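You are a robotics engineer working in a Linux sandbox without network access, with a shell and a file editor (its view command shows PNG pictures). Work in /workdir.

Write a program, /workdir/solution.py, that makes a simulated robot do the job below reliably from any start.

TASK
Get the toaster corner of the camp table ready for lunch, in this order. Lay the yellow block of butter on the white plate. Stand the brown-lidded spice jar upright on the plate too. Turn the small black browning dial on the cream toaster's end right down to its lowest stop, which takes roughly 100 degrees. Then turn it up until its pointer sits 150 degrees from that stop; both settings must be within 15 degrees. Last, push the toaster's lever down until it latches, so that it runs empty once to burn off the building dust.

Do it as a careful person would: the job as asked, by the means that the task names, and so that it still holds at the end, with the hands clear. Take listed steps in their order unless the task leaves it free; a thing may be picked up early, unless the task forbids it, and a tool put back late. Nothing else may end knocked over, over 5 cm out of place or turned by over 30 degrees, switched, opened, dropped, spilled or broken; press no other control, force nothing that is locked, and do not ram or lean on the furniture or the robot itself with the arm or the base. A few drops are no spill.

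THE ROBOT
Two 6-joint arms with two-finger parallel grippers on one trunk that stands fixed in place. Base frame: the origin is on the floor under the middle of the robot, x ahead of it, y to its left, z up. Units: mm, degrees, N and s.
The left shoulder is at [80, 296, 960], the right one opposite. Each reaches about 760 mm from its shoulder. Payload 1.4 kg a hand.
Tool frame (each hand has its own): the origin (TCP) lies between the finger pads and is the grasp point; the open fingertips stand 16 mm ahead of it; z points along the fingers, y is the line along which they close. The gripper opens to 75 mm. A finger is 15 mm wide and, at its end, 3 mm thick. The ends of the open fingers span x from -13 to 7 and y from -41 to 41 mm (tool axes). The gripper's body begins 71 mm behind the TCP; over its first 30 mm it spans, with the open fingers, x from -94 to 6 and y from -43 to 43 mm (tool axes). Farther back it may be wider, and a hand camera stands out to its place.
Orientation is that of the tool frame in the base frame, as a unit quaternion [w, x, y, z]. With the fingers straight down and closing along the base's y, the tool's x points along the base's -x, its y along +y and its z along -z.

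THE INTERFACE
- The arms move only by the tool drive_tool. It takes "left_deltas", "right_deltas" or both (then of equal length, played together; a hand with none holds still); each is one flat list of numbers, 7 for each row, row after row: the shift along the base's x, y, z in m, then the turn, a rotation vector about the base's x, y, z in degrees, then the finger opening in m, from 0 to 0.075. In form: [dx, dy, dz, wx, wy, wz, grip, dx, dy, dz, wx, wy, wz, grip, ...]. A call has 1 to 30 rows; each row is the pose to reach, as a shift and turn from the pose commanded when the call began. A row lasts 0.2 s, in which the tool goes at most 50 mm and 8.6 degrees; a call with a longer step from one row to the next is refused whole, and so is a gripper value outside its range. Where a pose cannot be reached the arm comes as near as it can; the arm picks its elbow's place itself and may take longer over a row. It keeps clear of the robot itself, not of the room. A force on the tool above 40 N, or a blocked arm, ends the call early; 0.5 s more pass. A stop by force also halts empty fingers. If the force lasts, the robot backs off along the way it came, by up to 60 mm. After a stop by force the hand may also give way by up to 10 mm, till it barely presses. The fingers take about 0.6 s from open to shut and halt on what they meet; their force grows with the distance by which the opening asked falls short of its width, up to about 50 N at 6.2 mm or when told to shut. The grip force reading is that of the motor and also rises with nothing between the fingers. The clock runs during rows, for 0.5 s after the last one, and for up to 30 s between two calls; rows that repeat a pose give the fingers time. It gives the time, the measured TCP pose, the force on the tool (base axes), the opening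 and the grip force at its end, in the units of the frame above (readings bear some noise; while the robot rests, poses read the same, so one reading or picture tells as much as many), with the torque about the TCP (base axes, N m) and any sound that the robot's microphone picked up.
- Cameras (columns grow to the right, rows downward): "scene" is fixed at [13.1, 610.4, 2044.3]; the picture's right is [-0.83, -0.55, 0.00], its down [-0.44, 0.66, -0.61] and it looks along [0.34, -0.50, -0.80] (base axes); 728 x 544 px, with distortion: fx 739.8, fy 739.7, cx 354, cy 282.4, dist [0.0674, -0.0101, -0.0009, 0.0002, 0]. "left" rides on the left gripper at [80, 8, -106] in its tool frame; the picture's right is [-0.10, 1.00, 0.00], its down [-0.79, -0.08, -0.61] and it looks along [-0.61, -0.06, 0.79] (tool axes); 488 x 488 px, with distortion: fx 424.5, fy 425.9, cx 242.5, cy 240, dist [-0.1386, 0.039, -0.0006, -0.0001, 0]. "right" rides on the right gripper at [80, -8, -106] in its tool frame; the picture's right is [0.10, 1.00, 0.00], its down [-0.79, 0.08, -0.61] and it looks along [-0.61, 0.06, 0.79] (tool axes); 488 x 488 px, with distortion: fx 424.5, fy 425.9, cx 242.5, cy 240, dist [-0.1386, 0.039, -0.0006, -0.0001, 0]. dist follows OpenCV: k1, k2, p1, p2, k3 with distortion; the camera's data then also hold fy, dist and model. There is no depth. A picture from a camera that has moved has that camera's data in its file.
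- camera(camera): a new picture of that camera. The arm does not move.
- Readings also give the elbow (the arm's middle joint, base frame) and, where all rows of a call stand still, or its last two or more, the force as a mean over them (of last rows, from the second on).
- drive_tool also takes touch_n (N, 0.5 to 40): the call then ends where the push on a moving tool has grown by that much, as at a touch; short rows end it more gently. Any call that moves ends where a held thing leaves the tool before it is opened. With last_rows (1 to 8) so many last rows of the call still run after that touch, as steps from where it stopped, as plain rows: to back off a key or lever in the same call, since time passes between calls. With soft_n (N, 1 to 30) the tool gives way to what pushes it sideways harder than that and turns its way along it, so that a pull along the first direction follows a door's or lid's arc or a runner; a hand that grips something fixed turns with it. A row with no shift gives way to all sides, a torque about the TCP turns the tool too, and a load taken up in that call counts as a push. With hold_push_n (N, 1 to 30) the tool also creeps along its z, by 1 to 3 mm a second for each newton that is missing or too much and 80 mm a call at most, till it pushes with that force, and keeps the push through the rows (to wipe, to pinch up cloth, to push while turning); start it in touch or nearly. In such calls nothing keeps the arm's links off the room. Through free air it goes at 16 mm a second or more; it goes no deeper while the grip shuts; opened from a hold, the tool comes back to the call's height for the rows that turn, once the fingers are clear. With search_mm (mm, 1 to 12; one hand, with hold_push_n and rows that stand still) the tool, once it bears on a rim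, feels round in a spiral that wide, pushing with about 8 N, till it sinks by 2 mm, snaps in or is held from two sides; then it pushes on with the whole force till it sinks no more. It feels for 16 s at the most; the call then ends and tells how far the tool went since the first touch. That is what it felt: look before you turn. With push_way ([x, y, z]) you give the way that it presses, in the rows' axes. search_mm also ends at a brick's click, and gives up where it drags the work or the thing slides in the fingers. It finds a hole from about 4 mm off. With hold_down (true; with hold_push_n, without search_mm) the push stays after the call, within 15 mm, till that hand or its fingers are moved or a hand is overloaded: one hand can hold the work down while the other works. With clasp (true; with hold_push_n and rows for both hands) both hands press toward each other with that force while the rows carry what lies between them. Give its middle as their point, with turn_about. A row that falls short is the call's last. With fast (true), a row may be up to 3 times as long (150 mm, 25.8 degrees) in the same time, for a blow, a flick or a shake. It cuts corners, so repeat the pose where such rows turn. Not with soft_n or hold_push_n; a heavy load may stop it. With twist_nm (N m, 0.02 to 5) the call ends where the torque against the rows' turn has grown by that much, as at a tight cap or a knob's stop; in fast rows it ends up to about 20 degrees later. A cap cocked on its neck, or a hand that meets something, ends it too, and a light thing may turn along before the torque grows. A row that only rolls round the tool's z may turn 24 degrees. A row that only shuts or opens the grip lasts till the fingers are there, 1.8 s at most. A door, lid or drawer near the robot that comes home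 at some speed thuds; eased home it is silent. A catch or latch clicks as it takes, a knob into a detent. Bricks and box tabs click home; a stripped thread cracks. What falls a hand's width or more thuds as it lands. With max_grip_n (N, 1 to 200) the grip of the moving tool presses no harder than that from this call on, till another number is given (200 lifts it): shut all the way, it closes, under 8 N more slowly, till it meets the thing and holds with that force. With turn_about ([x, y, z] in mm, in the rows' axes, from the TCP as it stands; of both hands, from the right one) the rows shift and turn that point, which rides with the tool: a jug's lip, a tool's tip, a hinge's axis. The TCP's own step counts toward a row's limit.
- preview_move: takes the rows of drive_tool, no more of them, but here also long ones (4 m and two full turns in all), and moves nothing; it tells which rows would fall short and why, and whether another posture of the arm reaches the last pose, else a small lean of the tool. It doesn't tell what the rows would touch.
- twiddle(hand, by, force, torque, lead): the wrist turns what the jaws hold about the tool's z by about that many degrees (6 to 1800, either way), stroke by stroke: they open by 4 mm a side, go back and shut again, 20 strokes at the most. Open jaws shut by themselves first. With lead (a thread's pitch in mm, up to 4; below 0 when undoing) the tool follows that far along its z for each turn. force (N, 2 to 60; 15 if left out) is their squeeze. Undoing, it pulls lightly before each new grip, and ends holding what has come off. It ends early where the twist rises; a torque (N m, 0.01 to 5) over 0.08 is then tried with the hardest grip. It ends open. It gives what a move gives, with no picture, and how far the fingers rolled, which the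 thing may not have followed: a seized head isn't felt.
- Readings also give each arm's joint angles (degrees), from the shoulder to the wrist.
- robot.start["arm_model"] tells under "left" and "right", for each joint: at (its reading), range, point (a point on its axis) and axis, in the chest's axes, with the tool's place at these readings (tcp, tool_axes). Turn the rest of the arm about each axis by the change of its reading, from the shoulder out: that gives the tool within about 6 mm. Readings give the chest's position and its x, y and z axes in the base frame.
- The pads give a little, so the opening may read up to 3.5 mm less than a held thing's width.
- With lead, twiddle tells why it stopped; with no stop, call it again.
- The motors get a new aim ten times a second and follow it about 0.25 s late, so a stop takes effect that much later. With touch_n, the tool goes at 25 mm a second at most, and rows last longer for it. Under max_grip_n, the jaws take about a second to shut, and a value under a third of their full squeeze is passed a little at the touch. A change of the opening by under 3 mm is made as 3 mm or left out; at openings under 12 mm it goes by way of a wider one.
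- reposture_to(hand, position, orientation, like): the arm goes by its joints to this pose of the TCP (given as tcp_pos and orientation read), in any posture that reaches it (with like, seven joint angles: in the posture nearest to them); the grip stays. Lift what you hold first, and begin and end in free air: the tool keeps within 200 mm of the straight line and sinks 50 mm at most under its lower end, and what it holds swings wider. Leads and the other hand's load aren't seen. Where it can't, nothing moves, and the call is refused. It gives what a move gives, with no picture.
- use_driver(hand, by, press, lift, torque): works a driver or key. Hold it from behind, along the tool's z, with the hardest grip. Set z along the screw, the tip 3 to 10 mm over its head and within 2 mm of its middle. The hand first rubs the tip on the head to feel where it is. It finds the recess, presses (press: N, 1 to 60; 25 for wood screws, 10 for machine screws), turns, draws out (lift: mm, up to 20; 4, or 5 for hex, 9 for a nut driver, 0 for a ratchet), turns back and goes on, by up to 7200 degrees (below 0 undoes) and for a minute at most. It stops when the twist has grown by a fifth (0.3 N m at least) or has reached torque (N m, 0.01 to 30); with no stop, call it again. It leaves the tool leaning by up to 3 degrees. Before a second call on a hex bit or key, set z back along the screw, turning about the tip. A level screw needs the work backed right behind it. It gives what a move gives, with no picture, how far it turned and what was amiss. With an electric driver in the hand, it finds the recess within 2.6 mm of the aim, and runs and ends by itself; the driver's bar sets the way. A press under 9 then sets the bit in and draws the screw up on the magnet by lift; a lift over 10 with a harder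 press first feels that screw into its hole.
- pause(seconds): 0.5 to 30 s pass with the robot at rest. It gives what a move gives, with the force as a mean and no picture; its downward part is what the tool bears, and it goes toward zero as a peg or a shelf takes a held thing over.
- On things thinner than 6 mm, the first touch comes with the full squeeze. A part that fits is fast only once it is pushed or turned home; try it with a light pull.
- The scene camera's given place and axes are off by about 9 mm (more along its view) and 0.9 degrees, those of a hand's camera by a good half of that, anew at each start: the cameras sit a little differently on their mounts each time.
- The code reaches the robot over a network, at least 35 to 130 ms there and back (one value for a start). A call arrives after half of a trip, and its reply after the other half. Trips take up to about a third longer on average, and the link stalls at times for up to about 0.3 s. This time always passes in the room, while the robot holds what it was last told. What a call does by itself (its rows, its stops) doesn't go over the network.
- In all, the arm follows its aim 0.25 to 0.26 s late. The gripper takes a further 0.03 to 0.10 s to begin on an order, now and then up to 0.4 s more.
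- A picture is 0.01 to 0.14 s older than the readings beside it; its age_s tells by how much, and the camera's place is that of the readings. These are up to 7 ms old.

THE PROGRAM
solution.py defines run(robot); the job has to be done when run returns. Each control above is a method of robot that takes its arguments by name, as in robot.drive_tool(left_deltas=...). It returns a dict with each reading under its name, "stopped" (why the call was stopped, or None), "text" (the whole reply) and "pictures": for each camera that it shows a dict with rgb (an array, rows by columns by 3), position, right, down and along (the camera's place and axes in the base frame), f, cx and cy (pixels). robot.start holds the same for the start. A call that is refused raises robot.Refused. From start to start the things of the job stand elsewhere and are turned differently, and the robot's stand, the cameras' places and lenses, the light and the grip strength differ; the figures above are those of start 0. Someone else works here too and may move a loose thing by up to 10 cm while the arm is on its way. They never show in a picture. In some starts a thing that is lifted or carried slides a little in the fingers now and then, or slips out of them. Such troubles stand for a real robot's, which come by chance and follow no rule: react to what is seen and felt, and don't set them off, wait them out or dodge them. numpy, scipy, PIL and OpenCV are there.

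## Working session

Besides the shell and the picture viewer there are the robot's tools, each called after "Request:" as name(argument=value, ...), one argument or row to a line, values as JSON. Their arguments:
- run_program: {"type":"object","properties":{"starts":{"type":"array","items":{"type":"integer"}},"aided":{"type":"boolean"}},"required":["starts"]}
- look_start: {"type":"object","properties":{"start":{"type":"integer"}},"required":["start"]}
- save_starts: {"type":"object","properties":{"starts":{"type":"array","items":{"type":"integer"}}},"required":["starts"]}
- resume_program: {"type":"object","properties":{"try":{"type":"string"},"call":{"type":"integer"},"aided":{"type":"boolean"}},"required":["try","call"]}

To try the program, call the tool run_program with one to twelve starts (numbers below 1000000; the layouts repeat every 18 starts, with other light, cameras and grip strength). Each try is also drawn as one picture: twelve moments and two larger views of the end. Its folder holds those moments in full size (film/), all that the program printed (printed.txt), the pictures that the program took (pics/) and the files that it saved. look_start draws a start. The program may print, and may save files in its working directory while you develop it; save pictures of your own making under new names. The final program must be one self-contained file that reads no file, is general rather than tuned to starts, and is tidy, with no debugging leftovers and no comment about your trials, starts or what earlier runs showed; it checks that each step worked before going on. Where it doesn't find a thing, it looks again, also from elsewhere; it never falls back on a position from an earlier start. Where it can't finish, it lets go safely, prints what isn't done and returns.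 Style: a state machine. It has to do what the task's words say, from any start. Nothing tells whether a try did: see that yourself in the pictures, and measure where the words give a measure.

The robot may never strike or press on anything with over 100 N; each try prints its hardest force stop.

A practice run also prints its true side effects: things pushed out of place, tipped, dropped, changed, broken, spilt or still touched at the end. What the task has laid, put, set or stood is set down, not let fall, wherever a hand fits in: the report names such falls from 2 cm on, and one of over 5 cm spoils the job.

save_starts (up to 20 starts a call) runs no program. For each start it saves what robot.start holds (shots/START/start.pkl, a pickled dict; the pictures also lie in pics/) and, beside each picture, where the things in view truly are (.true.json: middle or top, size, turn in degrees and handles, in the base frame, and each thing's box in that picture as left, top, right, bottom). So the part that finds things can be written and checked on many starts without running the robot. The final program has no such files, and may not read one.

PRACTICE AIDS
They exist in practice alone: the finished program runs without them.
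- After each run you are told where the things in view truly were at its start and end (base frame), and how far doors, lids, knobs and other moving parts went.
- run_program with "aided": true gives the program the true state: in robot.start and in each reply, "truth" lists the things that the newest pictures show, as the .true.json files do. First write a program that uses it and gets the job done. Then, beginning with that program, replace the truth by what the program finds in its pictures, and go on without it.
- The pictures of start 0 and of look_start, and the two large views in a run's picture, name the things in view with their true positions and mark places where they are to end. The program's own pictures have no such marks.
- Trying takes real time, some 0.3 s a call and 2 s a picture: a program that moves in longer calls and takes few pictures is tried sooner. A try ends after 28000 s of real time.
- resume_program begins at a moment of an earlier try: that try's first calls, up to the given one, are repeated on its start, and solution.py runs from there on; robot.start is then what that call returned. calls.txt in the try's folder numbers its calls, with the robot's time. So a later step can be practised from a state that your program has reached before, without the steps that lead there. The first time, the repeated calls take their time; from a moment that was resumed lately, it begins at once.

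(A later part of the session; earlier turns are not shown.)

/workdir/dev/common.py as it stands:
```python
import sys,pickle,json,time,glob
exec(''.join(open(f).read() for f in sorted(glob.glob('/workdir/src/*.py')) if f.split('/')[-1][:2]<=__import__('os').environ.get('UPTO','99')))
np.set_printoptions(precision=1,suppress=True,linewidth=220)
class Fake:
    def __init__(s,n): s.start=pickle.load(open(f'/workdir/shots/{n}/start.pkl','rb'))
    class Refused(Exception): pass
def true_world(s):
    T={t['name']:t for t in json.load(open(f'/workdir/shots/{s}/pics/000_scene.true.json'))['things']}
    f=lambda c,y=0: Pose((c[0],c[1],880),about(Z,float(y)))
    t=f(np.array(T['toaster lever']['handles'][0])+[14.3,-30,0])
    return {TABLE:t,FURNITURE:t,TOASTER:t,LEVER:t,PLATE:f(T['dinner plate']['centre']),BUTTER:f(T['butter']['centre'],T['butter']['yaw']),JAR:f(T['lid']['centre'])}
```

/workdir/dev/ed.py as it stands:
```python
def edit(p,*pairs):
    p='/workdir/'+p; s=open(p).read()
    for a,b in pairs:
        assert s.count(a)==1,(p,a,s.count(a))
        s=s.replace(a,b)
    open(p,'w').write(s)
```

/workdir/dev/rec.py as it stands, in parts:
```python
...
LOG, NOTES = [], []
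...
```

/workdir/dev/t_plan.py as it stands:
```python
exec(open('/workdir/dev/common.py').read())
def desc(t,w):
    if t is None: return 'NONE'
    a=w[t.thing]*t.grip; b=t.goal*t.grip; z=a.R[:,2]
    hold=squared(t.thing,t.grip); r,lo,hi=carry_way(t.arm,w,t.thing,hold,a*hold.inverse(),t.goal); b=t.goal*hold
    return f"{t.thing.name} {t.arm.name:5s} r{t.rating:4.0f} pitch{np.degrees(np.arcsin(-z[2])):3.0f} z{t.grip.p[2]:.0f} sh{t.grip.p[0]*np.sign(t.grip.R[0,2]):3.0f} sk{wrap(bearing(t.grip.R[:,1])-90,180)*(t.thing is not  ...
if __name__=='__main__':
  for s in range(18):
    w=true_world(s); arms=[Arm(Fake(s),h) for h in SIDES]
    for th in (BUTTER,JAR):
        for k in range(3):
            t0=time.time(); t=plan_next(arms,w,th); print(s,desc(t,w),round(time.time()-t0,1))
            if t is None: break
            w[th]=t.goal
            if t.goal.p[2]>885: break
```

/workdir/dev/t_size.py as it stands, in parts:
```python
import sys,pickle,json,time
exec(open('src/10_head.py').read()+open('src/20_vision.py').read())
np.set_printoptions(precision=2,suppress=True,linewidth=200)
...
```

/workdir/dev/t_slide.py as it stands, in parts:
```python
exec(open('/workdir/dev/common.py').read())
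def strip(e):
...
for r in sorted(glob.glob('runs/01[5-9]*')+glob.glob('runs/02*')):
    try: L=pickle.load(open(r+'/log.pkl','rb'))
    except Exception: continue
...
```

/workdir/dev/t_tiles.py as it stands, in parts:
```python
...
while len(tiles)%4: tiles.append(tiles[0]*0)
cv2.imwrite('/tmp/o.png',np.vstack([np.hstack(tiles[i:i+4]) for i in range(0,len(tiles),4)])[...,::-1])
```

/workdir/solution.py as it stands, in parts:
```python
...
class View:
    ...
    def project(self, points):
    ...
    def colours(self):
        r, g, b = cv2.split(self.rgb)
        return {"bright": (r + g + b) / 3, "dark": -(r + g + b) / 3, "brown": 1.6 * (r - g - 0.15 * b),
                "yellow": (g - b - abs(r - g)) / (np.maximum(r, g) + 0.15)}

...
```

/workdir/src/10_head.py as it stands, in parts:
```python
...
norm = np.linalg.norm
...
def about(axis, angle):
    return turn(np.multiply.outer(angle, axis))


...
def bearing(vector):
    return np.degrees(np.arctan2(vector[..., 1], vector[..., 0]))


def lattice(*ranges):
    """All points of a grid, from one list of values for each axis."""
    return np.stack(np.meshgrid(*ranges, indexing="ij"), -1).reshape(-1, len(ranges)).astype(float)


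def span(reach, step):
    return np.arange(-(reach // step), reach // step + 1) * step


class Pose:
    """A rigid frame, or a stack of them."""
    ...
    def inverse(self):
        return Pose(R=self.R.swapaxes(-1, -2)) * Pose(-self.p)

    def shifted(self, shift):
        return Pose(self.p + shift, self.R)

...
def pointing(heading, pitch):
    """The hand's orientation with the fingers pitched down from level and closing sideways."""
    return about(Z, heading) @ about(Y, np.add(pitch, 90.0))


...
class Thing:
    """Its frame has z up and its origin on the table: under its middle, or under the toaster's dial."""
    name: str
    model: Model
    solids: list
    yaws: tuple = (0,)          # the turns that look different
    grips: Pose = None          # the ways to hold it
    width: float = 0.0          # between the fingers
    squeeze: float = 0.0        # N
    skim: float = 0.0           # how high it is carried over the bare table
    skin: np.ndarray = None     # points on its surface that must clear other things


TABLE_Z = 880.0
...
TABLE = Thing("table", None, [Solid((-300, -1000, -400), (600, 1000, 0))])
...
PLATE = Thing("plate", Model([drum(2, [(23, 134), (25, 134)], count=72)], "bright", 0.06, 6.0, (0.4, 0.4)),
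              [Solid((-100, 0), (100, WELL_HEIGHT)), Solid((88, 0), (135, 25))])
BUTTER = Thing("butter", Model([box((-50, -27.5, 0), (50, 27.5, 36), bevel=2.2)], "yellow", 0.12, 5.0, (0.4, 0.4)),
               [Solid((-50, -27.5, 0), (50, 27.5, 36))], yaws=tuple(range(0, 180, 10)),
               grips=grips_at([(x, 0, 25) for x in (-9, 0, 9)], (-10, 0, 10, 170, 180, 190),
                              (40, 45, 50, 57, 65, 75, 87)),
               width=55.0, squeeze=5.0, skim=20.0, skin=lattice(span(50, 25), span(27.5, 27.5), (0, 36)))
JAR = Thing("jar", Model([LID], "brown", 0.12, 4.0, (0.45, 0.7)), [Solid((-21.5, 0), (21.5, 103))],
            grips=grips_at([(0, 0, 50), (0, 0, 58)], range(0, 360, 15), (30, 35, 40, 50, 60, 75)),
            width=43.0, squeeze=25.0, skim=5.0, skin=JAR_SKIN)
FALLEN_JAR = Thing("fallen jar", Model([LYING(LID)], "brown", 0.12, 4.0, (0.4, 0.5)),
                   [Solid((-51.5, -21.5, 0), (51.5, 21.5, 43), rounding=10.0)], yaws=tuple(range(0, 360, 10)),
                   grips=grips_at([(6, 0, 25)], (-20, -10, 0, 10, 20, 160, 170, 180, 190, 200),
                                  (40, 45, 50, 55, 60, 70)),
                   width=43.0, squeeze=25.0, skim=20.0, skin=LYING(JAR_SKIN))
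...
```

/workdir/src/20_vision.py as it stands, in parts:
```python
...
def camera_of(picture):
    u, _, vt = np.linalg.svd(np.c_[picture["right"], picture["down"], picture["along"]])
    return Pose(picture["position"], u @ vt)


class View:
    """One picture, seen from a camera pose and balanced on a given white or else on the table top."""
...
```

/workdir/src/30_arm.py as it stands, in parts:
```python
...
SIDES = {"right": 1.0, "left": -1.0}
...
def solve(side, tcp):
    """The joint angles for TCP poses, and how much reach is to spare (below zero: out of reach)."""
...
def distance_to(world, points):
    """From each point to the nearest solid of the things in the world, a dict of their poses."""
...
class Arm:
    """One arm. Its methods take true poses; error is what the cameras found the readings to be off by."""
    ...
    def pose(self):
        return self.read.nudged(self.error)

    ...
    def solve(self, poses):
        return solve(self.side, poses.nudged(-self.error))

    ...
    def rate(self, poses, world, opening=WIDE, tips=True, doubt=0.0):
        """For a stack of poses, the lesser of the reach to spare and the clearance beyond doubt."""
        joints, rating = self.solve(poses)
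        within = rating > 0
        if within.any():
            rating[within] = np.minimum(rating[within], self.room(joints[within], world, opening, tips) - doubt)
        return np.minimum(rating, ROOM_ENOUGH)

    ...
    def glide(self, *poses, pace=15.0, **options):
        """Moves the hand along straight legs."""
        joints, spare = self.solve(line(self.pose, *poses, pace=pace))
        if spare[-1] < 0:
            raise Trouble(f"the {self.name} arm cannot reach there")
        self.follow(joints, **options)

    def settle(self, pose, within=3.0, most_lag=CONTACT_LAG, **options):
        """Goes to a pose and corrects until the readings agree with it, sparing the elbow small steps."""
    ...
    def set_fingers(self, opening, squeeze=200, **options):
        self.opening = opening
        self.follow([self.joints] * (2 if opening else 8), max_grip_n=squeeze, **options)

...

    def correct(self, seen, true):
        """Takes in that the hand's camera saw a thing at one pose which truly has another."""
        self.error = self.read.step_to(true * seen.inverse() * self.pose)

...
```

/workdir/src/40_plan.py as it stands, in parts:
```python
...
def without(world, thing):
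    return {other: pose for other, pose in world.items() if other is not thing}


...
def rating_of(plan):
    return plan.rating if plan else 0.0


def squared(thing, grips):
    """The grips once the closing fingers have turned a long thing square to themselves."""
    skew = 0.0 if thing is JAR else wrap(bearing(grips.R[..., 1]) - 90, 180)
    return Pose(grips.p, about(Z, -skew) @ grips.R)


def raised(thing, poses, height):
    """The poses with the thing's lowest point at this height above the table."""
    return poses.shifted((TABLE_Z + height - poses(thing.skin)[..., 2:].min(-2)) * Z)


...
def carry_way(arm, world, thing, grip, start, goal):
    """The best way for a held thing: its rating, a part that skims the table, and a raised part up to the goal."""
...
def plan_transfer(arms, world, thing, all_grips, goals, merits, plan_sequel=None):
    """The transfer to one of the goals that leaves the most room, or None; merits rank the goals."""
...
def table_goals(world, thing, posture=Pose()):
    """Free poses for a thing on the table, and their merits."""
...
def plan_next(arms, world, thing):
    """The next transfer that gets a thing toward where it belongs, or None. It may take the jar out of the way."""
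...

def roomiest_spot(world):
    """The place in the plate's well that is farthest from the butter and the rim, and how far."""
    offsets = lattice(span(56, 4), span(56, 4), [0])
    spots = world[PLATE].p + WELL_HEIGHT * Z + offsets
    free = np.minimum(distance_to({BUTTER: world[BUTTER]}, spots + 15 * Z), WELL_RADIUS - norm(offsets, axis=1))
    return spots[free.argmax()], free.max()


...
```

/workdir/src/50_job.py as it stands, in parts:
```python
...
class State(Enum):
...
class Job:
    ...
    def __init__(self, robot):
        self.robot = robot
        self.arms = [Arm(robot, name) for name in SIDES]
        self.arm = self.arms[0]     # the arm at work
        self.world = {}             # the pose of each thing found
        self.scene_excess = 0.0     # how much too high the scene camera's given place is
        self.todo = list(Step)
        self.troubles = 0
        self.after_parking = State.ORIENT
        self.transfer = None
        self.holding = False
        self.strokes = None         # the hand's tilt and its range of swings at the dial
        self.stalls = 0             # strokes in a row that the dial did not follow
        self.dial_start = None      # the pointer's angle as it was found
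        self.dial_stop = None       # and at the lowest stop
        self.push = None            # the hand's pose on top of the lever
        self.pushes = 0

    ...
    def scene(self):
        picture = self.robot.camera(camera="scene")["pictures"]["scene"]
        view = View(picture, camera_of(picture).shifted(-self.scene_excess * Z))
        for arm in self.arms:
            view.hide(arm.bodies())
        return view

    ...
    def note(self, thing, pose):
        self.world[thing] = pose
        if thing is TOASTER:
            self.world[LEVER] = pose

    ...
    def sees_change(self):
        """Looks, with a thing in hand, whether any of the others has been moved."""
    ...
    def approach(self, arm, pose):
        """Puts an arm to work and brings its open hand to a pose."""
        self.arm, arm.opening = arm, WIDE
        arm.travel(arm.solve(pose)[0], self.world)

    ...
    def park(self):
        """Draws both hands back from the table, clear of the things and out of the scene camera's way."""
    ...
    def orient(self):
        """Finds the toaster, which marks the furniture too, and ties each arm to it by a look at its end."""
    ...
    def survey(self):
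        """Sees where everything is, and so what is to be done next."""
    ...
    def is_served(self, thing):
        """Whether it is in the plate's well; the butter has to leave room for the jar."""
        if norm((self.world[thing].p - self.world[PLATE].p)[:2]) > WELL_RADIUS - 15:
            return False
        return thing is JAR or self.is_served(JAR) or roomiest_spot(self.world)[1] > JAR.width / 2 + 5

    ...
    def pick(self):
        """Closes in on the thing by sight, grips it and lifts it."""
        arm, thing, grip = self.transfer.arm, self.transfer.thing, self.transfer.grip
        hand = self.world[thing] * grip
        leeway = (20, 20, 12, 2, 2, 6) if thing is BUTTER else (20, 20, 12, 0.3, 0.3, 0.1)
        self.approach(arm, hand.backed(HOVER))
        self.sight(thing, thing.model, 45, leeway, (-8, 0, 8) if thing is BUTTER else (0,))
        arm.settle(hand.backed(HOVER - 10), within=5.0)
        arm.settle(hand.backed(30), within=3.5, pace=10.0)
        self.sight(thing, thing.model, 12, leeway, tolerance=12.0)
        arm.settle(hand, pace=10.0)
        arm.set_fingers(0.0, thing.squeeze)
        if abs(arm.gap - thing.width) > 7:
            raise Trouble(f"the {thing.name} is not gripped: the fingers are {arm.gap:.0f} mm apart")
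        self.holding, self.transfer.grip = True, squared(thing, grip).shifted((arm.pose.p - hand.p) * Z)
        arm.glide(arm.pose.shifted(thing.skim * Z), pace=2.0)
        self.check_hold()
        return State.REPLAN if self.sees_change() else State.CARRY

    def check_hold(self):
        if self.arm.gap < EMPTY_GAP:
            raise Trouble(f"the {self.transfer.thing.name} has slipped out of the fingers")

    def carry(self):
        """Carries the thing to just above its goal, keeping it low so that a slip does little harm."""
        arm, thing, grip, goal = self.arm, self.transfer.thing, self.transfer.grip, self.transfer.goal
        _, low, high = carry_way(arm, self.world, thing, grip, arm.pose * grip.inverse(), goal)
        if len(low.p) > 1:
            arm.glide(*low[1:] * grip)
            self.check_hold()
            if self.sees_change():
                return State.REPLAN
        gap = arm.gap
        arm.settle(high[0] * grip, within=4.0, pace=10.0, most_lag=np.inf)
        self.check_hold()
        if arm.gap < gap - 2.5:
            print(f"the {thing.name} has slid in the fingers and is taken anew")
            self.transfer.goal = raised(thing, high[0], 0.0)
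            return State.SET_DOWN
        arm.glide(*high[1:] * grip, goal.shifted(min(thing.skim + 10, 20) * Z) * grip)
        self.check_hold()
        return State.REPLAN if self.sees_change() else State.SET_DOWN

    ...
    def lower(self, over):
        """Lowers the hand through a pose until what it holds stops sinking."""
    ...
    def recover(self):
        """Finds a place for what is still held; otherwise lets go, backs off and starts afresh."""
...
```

```bash
cd /workdir; cat > dev/t_lying.py <<'E'
exec(open('/workdir/dev/t_plan.py').read().split("if __name__")[0])
rng=np.random.default_rng(int(sys.argv[1]))
for n in range(int(sys.argv[2])):
    s=rng.integers(18); w=true_world(s); arms=[Arm(Fake(s),h) for h in SIDES]
    w[BUTTER]=Pose(w[PLATE].p+[5,27,6],about(Z,-10.)); del w[JAR]
    while True:
        P=w[TABLE]*Pose((rng.uniform(-255,-70),rng.uniform(-170,100),0),about(Z,rng.uniform(0,360)))
        if distance_to(without(w,TABLE),P(FALLEN_JAR.skin)).min()>3 and (w[TABLE].inverse()(P(FALLEN_JAR.skin)))[:,0].min()>-300: break
    w[FALLEN_JAR]=P; print(f"{s} at {P.p[:2]} rel {(P.p-w[TABLE].p)[:2]} lid toward {P.yaw:.0f} gap{distance_to(without(without(w,TABLE),FALLEN_JAR),P(FALLEN_JAR.skin)).min():.0f}")
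    for k in range(3):
        t0=time.time(); t=plan_next(arms,w,FALLEN_JAR)
        if t is None: print('     NONE',round(time.time()-t0,1)); break
        a=w[t.thing]*t.grip; b=t.goal*squared(t.thing,t.grip); up=t.goal.R[2,0]>0.9
        print(f"     {t.arm.name} r{t.rating:.0f} q {t.arm.solve(a)[0].round()} -> {t.arm.solve(b)[0].round()} to {(t.goal.p-w[TABLE].p)[:2]}",'UP' if up else f'yaw {t.goal.yaw:.0f}',round(time.time()-t0,1),flush=True)
        w[t.thing]=t.goal
        if up: break
E
(timeout 550 python3 dev/t_lying.py 1 12 > /tmp/a1.txt 2>&1 & timeout 550 python3 dev/t_lying.py 2 12 > /tmp/a0.txt 2>&1; wait); cat /tmp/a0.txt /tmp/a1.txt | sed 's/\. / /g; s/  */ /g'
```

```text
15 at [ 421.5 -175.8] rel [-244.8 -95.8] lid toward -123 gap128
 right r23 q [ 7 4 128 11 54 -37.] -> [ -2 40 75 57 51 101.] to [-131.3 -68.8] UP 0.2
4 at [ 515.3 -109.5] rel [-151 -129.5] lid toward 156 gap121
 right r22 q [ 32 31 88 31 126 46.] -> [16 47 66 61 45 99.] to [-183.7 -18.8] UP 0.2
12 at [539.5 21 ] rel [-176.8 1 ] lid toward -12 gap53
 left r20 q [ 32 47 60 40 102 17.] -> [ 27 41 68 48 63 -47.] to [-225 10.] yaw -80 2.3
 right r22 q [ 29 46 63 45 52 -52.] -> [ 46 44 72 60 135 -95.] to [-208.5 -103.8] UP 0.1
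12 at [587.7 -44.3] rel [-128.6 -64.3] lid toward 67 gap86
 right r16 q [ 20 55 49 43 59 -38.] -> [ 20 34 84 36 52 -51.] to [-225 -90.] yaw 80 2.9
 left r16 q [ 33 51 54 47 53 -48.] -> [ 20 51 60 59 46 105.] to [-228.7 -61.2] UP 0.1
5 at [ 489.6 -221.1] rel [-126.7 -141.1] lid toward 38 gap101
 right r17 q [ 5 15 113 12 67 -25.] -> [ 14 30 88 58 45 -84.] to [-180 -40.] yaw 100 3.8
 left r17 q [ 43 45 65 37 67 -30.] -> [ 62 50 65 56 139 -102.] to [-159.8 17.4] UP 0.1
6 at [564.7 -65.5] rel [-101.6 -35.5] lid toward -111 gap20
 right r22 q [ 17 45 66 37 56 -42.] -> [ -3 41 78 54 45 100.] to [-131.3 -118.8] UP 0.2
11 at [508 -91.6] rel [-158.3 -111.6] lid toward 36 gap76
 right r17 q [ 23 25 101 10 81 -10.] -> [ 21 33 84 53 46 -75.] to [-225 -90.] yaw 100 2.3
 left r17 q [ 38 38 76 34 65 -34.] -> [ 61 50 64 56 139 -103.] to [-204.8 -82.6] UP 0.1
6 at [591.4 -40.1] rel [-74.9 -10.1] lid toward -84 gap6
 right r11 q [ 17 57 47 45 49 -46.] -> [ -2 40 75 57 51 101.] to [-131.3 -118.8] UP 0.3
14 at [ 397.6 -103.6] rel [-218.7 -123.6] lid toward 65 gap111
 left r22 q [ 41 43 68 45 51 -55.] -> [ 42 47 66 59 134 -101.] to [-73.5 73.8] UP 0.1
7 at [ 573 -219.6] rel [-143.3 -139.6] lid toward 7 gap122
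 NONE 2.1
15 at [ 429.7 -128.3] rel [-236.6 -48.3] lid toward 176 gap108
 right r23 q [ 34 6 127 4 118 27.] -> [ -2 40 75 57 51 101.] to [-131.3 -68.8] UP 0.3
14 at [476.1 -13.9] rel [-140.2 -33.9] lid toward -23 gap75
 left r20 q [39 37 76 33 99 13.] -> [ 28 39 72 46 63 -47.] to [-135 10.] yaw -80 4.4
 right r22 q [ 29 44 67 43 52 -51.] -> [16 46 68 60 45 99.] to [-138.7 -18.8] UP 0.2
8 at [ 587.1 -111.1] rel [ -79.2 -131.1] lid toward -18 gap86
 right r16 q [ 25 45 67 33 119 34.] -> [ 24 47 62 42 54 -47.] to [-135 -40.] yaw 80 3.3
 left r16 q [ 28 54 47 52 59 -45.] -> [ 61 50 64 56 139 -103.] to [-204.8 -82.6] UP 0.1
9 at [ 419 -135.7] rel [-197.3 -55.7] lid toward -62 gap81
 right r16 q [ 13 25 93 57 50 -83.] -> [ 48 29 100 49 140 -93.] to [-163.5 -53.8] UP 0.1
4 at [ 513 -142.6] rel [-153.3 -162.6] lid toward -89 gap76
 right r19 q [ 12 39 71 56 58 -65.] -> [ 20 47 58 56 60 -55.] to [-135 -90.] yaw -100 2.8
 right r22 q [ 17 42 70 44 51 -54.] -> [ 47 43 73 60 135 -95.] to [-163.5 -103.8] UP 0.2
7 at [ 560.9 -161 ] rel [-155.4 -81 ] lid toward -76 gap80
 right r11 q [ 4 51 54 63 41 -74.] -> [ 40 34 85 52 129 -103.] to [-208.5 -53.8] UP 2.1
2 at [ 495.2 -113.8] rel [-171.1 -133.8] lid toward 145 gap110
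 right r22 q [ 34 32 85 42 131 61.] -> [16 47 66 61 45 99.] to [-183.7 -18.8] UP 0.2
5 at [ 398.9 -179.2] rel [-217.4 -99.2] lid toward -90 gap117
 right r21 q [ 5 17 107 52 45 -83.] -> [ 32 34 88 59 135 -88.] to [-124.2 -158.6] UP 0.4
1 at [545.4 -53.9] rel [-120.9 -23.9] lid toward 100 gap42
 left r16 q [ 32 54 48 41 72 -22.] -> [ 61 50 64 56 139 -103.] to [-204.8 -32.6] UP 0.1
5 at [382.7 -81.7] rel [-233.6 -1.7] lid toward -80 gap29
 right r22 q [ 21 20 103 46 46 -75.] -> [11 35 88 57 45 92.] to [-183.7 31.2] UP 0.3
6 at [ 581 -189.3] rel [ -85.3 -159.3] lid toward -170 gap94
 right r22 q [12 29 94 12 91 1.] -> [ -3 41 78 54 45 100.] to [-131.3 -118.8] UP 0.2
11 at [ 496.3 -133.2] rel [-170 -153.2] lid toward -129 gap84
 right r19 q [ 16 18 110 10 73 -18.] -> [16 47 66 61 45 99.] to [-183.7 -18.8] UP 0.1
13 at [571 -79.8] rel [-145.3 -99.8] lid toward -58 gap114
 left r9 q [ 33 58 46 28 71 -16.] -> [ 34 44 70 26 56 -34.] to [-225 -90.] yaw -80 2.0
 right r22 q [ 18 38 75 50 48 -66.] -> [ 46 44 72 60 135 -95.] to [-208.5 -103.8] UP 0.1
15 at [ 505.6 -112.1] rel [-160.7 -32.1] lid toward -89 gap55
 right r22 q [ 12 41 70 58 46 -75.] -> [ 46 28 97 51 135 -95.] to [-208.5 -53.8] UP 0.2
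```

```bash
cd /workdir; python3 - <<'E'
exec(open('dev/ed.py').read())
edit('src/40_plan.py',
('''def roomiest_spot(world):''','''def plan_look(arms, world, point):
    """An arm and a pose of its hand from which its camera looks down on a point."""
    heading, pitch = lattice(span(60, 15), range(45, 80, 10)).T
    hands = Pose(point, pointing(heading, pitch)) * Pose((25, 0, -155))
    ratings = np.array([arm.rate(hands, world) for arm in arms])
    which, best = np.unravel_index((ratings + 0.2 * pitch - 0.03 * abs(heading - 20)).argmax(), ratings.shape)
    return arms[which], hands[best]


def roomiest_spot(world):'''))
edit('src/30_arm.py',
('''    def correct(self, seen, true):''','''    def imprint(self, colour):
        """The edges across the strip of a new picture that shows what lies between the fingers."""
        view = self.view()
        column = int(view.project(self.pose.p)[0])
        image = cv2.GaussianBlur(view.colours[colour], (0, 0), 3)
        return np.diff(image[:int(0.8 * len(image)), column - 35:column + 35], axis=0)

    def correct(self, seen, true):'''))
edit('src/50_job.py',
('''        self.holding = False
        self.strokes''','''        self.holding = False
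        self.first_hold = None      # the fingers' gap and the imprint of the thing as it was gripped
        self.slides = 0
        self.strokes'''),
('''        arm.glide(arm.pose.shifted(thing.skim * Z), pace=2.0)
''','''        self.first_hold = arm.gap, arm.imprint(thing.marking)
        arm.glide(arm.pose.shifted(thing.skim * Z), pace=2.0)
'''),
('''    def carry(self):''','''    def has_slid(self):
        """Whether the thing lies otherwise in the fingers than when it was gripped."""
        self.check_hold()
        gap, imprint = self.first_hold
        now = np.pad(self.arm.imprint(self.transfer.thing.marking), ((150, 150), (10, 10)))
        pixels = abs(cv2.matchTemplate(now, imprint, cv2.TM_CCORR).max(1).argmax() - 150)
        return gap - self.arm.gap > 2.5 or pixels > 25 + 8 * self.slides

    def carry(self):'''),
('''            arm.glide(*low[1:] * grip)
            self.check_hold()
            if self.sees_change():
                return State.REPLAN
        gap = arm.gap
        arm.settle(high[0] * grip, within=4.0, pace=10.0, most_lag=np.inf)
        self.check_hold()
        if arm.gap < gap - 2.5:
            print(f"the {thing.name} has slid in the fingers and is taken anew")
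            self.transfer.goal = raised(thing, high[0], 0.0)
            return State.SET_DOWN
''','''            arm.glide(*low[1:] * grip)
            self.check_hold()
            if self.sees_change():
                return State.REPLAN
        arm.settle(high[0] * grip, within=4.0, pace=10.0, most_lag=np.inf)
        if self.has_slid():
            print(f"the {thing.name} has slid in the fingers and is set down")
            self.transfer.goal, self.slides = raised(thing, high[0], 0.0), self.slides + 1
            return State.SET_DOWN
'''))
edit('src/10_head.py',
('''    skin: np.ndarray = None     # points on its surface that must clear other things
''','''    skin: np.ndarray = None     # points on its surface that must clear other things
    marking: str = "bright"     # the colour map in which a slide between the fingers shows
'''),
('''skin=lattice(span(50, 25), span(27.5, 27.5), (0, 36)))''','''skin=lattice(span(50, 25), span(27.5, 27.5), (0, 36)),
               marking="yellow")'''))
E
cat > dev/x_drop.py <<'E'


def truth_of(reply, name):
    return next((t for t in reply.get("truth") or [] if t["name"] == name), None)
def true_jar(job):
    job.park(); job.scene(); r = LOG[-1]["reply"]
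    J, Ld, P = (truth_of(r, n) for n in ("spice jar", "lid", "dinner plate"))
    job.world.pop(JAR, None); job.world.pop(FALLEN_JAR, None)
    print("jar", J and (J["centre"], J["tilt"]), "lid", Ld and Ld["centre"], "plate", P["centre"])
    if not J or not Ld: return None
    off = np.r_[job.world[PLATE].p[:2] - P["centre"][:2], 0]
    c = np.array(J["centre"]) + off; ax = np.array(Ld["centre"], float) - J["centre"]; ax /= norm(ax)
    if ax[2] > 0.8:
        job.world[JAR] = Pose(c - 50 * Z); return JAR
    R = about(Z, bearing(ax)) @ about(Y, -np.degrees(np.arcsin(ax[2])))
    job.world[FALLEN_JAR] = Pose(c + 1.5 * ax - 21.5 * R[:, 2], R)
    for arms in ([job.arms[0]], [job.arms[1]]):
        arm, hand = plan_look(arms, job.world, np.array(Ld["centre"]) + off + RNG.normal(0, 15, 3) * [1, 1, 0] + 10 * Z)
        if arm.rate(hand[None], job.world)[0] > 10:
            job.approach(arm, hand); arm.view(); LOG[-1]["inspect"] = True; job.park()
    return FALLEN_JAR
def move(job, plan):
    job.transfer = plan
    note("PLAN", plan.thing.name, plan.arm.name, plan.rating, plan.goal.p, plan.goal.R[:, 0])
    state = State.PICK
    while state is not State.PARK:
        try: state = getattr(job, state.name.lower())()
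        except Trouble as t: print(state.name, t); state = State.RECOVER
def drop(job, where):
    w = job.world
    job.transfer = plan_next(job.arms, w, JAR); job.pick(); t = job.transfer; arm = t.arm
    _, low, high = carry_way(arm, w, JAR, t.grip, arm.pose * t.grip.inverse(), t.goal)
    if len(low.p) > 1: arm.glide(*low[1:] * t.grip)
    k = max(1, int(where * len(high.p)))
    arm.glide(*high[:k] * t.grip); arm.set_fingers(50.0); job.holding = False; job.recover()
def experiment(job):
    global RNG
    RNG = np.random.default_rng(int(abs(job.robot.start["left_tcp_pos"][0] * 10)))
    job.park(); job.orient()
    for _ in range(4):
        if job.survey() is not State.PICK or job.transfer.thing is JAR: break
        move(job, job.transfer); job.park()
    for where in WHERE:
        drop(job, where); print("dropped at", where)
        for k in range(5):
            kind = true_jar(job)
            if kind is None: return
            if kind is JAR: break
            plan = None
            if k < 1:
                goals, merits = table_goals(job.world, FALLEN_JAR)
                plan = plan_transfer(job.arms, job.world, FALLEN_JAR, FALLEN_JAR.grips, goals, RNG.uniform(0, 30, len(merits)))
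            if rating_of(plan) < 11: plan = plan_next(job.arms, job.world, FALLEN_JAR)
            if plan is None: print("no plan"); return
            print("plan", plan.arm.name, round(plan.rating), plan.goal.p.round(), plan.goal.R[:, 0].round(1))
            move(job, plan)
        if kind is not JAR: return
        if job.is_served(JAR): return
WHERE = (0.0, 0.55, 1.0)
E
dev/build.sh dev/rec.py dev/x_drop.py; grep -n "locate\|def find_on" solution.py | head -3
```

```text
357:    def locate(self, model, places, turns, leeway, in_sight=0.35):
371:        return self.locate(model, places, about(Z, yaws) @ expected.R, leeway, in_sight)
373:    def find_on_table(self, thing, leeway):
```

Request:
run_program(
  starts=[10,14],
  aided=true,
)

```text
start 10: the program ran to its end; ended at 169 s after 84 calls; force stops 0; side effects: spice jar tipped; picture: runs/020_start10/film.png
truly, at the start (base frame, mm): butter middle [446.0, -58.0, 898.0], turned -14.0 degrees; dinner plate middle [472.0, 143.0, 892.0], turned 2.0 degrees; spice jar middle [547.0, -208.0, 930.0], turned -108.0 degrees; toaster browning dial middle [662.0, -30.0, 918.0], turned to 100.0 degrees (shut 0.0, open 250.0); toaster lever middle [771.0, 0.0, 1006.0], slid to -0.0 (shut 0.0, open 76.0); microwave timer dial middle [380.0, 377.0, 977.0], turned to 0.0 degrees (shut 0.0, open 300.0); microwave power dial middle [380.0, 377.0, 1074.0], turned to 180.0 degrees (shut 0.0, open 180.0); lid middle [547.0, -208.0, 974.0], turned -108.0 degrees; microwave door middle [408.0, 606.0, 1021.0], turned to 0.0 degrees (shut 0.0, open 100.0); toaster cancel button middle [665.0, 30.0, 918.0], slid to -0.0 (shut 0.0, open 2.0); slice of bread middle [588.0, 414.0, 1157.0]; green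 hand towel middle [689.0, -522.0, 913.0], its own corners [[818.0, -349.0, 913.0], [576.0, -346.0, 913.0], [567.0, -687.0, 913.0], [810.0, -690.0, 913.0]], 100% lying open
truly, at the end (base frame, mm): butter middle [481.0, 174.0, 904.0], turned -10.0 degrees; dinner plate middle [472.0, 143.0, 892.0], turned 2.0 degrees; spice jar middle [611.0, -102.0, 902.0], turned -4.0 degrees; toaster browning dial middle [662.0, -30.0, 918.0], turned to 100.0 degrees (shut 0.0, open 250.0); toaster lever middle [771.0, 0.0, 1006.0], slid to -0.0 (shut 0.0, open 76.0); microwave timer dial middle [380.0, 377.0, 977.0], turned to 0.0 degrees (shut 0.0, open 300.0); microwave power dial middle [380.0, 377.0, 1074.0], turned to 180.0 degrees (shut 0.0, open 180.0); microwave door middle [408.0, 606.0, 1021.0], turned to 0.0 degrees (shut 0.0, open 100.0)
truly, parts that move: toaster browning dial turns from 0 (shut) to 250 (open) degrees: 100 at the start, 100 to 100 on the way, 100 at the end; toaster lever slides from 0 (shut) to 76 (open) mm: -0 at the start, -0 to -0 on the way, -0 at the end; microwave timer dial turns from 0 (shut) to 300 (open) degrees: 0 at the start, 0 to 0 on the way, 0 at the end; microwave power dial turns from 0 (shut) to 180 (open) degrees: 180 at the start, 180 to 180 on the way, 180 at the end; microwave door turns from 0 (shut) to 100 (open) degrees: 0 at the start, 0 to 0 on the way, 0 at the end; toaster cancel button slides from 0 (shut) to 2 (open) mm: -0 at the start, -0 to -0 on the way, -0 at the end
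done: butter laid on the plate
dropped at 0.0
jar ([509.0, -31.0, 930.0], 0) lid [509.0, -31.0, 974.0] plate [472.0, 143.0, 892.0]
dropped at 0.55
jar ([611.0, -102.0, 902.0], 90) lid None plate [472.0, 143.0, 892.0]

start 14: the program ran to its end; ended at 804 s after 267 calls; force stops 0; side effects: spice jar tipped; picture: runs/020_start14/film.png
truly, at the start (base frame, mm): butter middle [466.0, 12.0, 898.0], turned -13.0 degrees; dinner plate middle [426.0, 234.0, 892.0], turned -175.0 degrees; spice jar middle [478.0, -73.0, 930.0], turned 155.0 degrees; toaster browning dial middle [612.0, 20.0, 918.0], turned to 100.0 degrees (shut 0.0, open 250.0); toaster lever middle [721.0, 50.0, 1006.0], slid to -0.0 (shut 0.0, open 76.0); microwave power dial middle [330.0, 426.0, 1074.0], turned to 180.0 degrees (shut 0.0, open 180.0); microwave timer dial middle [330.0, 426.0, 977.0], turned to 0.0 degrees (shut 0.0, open 300.0); microwave door middle [358.0, 656.0, 1021.0], turned to 0.0 degrees (shut 0.0, open 100.0); toaster cancel button middle [615.0, 80.0, 918.0], slid to -0.0 (shut 0.0, open 2.0); slice of bread middle [608.0, 531.0, 1157.0]; lid middle [478.0, -73.0, 974.0], turned 155.0 degrees; green hand towel middle [639.0, -472.0, 913.0], its own corners [[768.0, -299.0, 913.0], [526.0, -296.0, 913.0], [517.0, -637.0, 913.0], [760.0, -640.0, 913.0]], 100% lying open
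truly, at the end (base frame, mm): butter middle [519.0, 4.0, 898.0], turned -13.0 degrees; dinner plate middle [426.0, 234.0, 892.0], turned -175.0 degrees; spice jar middle [384.0, 9.0, 902.0], turned -88.0 degrees; toaster browning dial middle [612.0, 20.0, 918.0], turned to 100.0 degrees (shut 0.0, open 250.0); toaster lever middle [721.0, 50.0, 1006.0], slid to -0.0 (shut 0.0, open 76.0); lid middle [428.0, 11.0, 902.0], turned -88.0 degrees; toaster cancel button middle [615.0, 80.0, 918.0], slid to -0.0 (shut 0.0, open 2.0); microwave timer dial middle [330.0, 426.0, 977.0], turned to 0.0 degrees (shut 0.0, open 300.0); microwave power dial middle [330.0, 426.0, 1074.0], turned to 180.0 degrees (shut 0.0, open 180.0)
truly, parts that move: toaster browning dial turns from 0 (shut) to 250 (open) degrees: 100 at the start, 100 to 100 on the way, 100 at the end; toaster lever slides from 0 (shut) to 76 (open) mm: -0 at the start, -0 to -0 on the way, -0 at the end; microwave power dial turns from 0 (shut) to 180 (open) degrees: 180 at the start, 180 to 180 on the way, 180 at the end; microwave timer dial turns from 0 (shut) to 300 (open) degrees: 0 at the start, 0 to 0 on the way, 0 at the end; microwave door turns from 0 (shut) to 100 (open) degrees: 0 at the start, 0 to 0 on the way, 0 at the end; toaster cancel button slides from 0 (shut) to 2 (open) mm: -0 at the start, -0 to -0 on the way, -0 at the end
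PICK the butter is not in sight where it was
dropped at 0.0
jar ([402.0, 35.0, 902.0], 90) lid [371.0, 67.0, 902.0] plate [426.0, 234.0, 892.0]
plan left 21 [ 399. -125.  880.] [-0.5  0.9  0. ]
jar ([398.0, -121.0, 902.0], 90) lid [376.0, -82.0, 902.0] plate [426.0, 234.0, 892.0]
plan left 23 [420. -67. 932.] [0. 0. 1.]
jar ([395.0, -64.0, 930.0], 0) lid [395.0, -64.0, 974.0] plate [426.0, 234.0, 892.0]
dropped at 0.55
jar ([404.0, 221.0, 908.0], 90) lid [411.0, 265.0, 908.0] plate [426.0, 234.0, 892.0]
plan left 19 [399. -25. 880.] [ 1. -0.  0.]
jar ([384.0, 9.0, 902.0], 90) lid [428.0, 11.0, 902.0] plate [426.0, 234.0, 892.0]
plan left 16 [444. -75. 880.] [ 0.5 -0.9  0. ]
PICK the fallen jar is not in sight where it was
jar ([384.0, 9.0, 902.0], 90) lid [428.0, 11.0, 902.0] plate [426.0, 234.0, 892.0]
plan left 16 [444. -75. 880.] [ 0.5 -0.9  0. ]
PICK the fallen jar is not in sight where it was
jar ([384.0, 9.0, 902.0], 90) lid [428.0, 11.0, 902.0] plate [426.0, 234.0, 892.0]
plan left 16 [444. -75. 880.] [ 0.5 -0.9  0. ]
PICK the fallen jar is not in sight where it was
jar ([384.0, 9.0, 902.0], 90) lid [428.0, 11.0, 902.0] plate [426.0, 234.0, 892.0]
plan left 16 [444. -75. 880.] [ 0.5 -0.9  0. ]
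PICK the fallen jar is not in sight where it was
```

```bash
cd /workdir; cat > dev/t_tiles2.py <<'E'
exec(open('/workdir/dev/common.py').read())
tiles=[]
for r in sys.argv[1:]:
    L=pickle.load(open('runs/'+r+'/log.pkl','rb')); last=None
    for i,e in enumerate(L):
        if e['call']!='camera': continue
        T={t['name']:t for t in e['reply'].get('truth') or []}; name,pic=list(e['reply']['pictures'].items())[0]
        J=T.get('spice jar')
        if not J or J['tilt']<45: continue
        im=np.ascontiguousarray(pic['rgb']).astype(np.uint8).copy()
        if name=='scene':
            if last==J['centre'] or 'fits' in e: continue
            last=J['centre']; u,v=View(pic,camera_of(pic)).project(np.array(J['centre'],float)).astype(int); im=im[max(v-60,0):v+60,u-60:u+60]
        elif not e.get('inspect') and 'fits' not in e: continue
        im=cv2.resize(im,(300,300),interpolation=cv2.INTER_CUBIC if name=='scene' else cv2.INTER_AREA)
        cv2.putText(im,f"{r[4:]} {i+1} {name}",(5,20),0,0.6,(255,0,255),2); tiles.append(im)
tiles=tiles[:25]
while len(tiles)%5: tiles.append(tiles[0]*0)
cv2.imwrite('/tmp/o.png',np.vstack([np.hstack(tiles[i:i+5]) for i in range(0,len(tiles),5)])[...,::-1])
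E
python3 dev/t_tiles2.py 020_start10 020_start14
```

```text
(no output)
```

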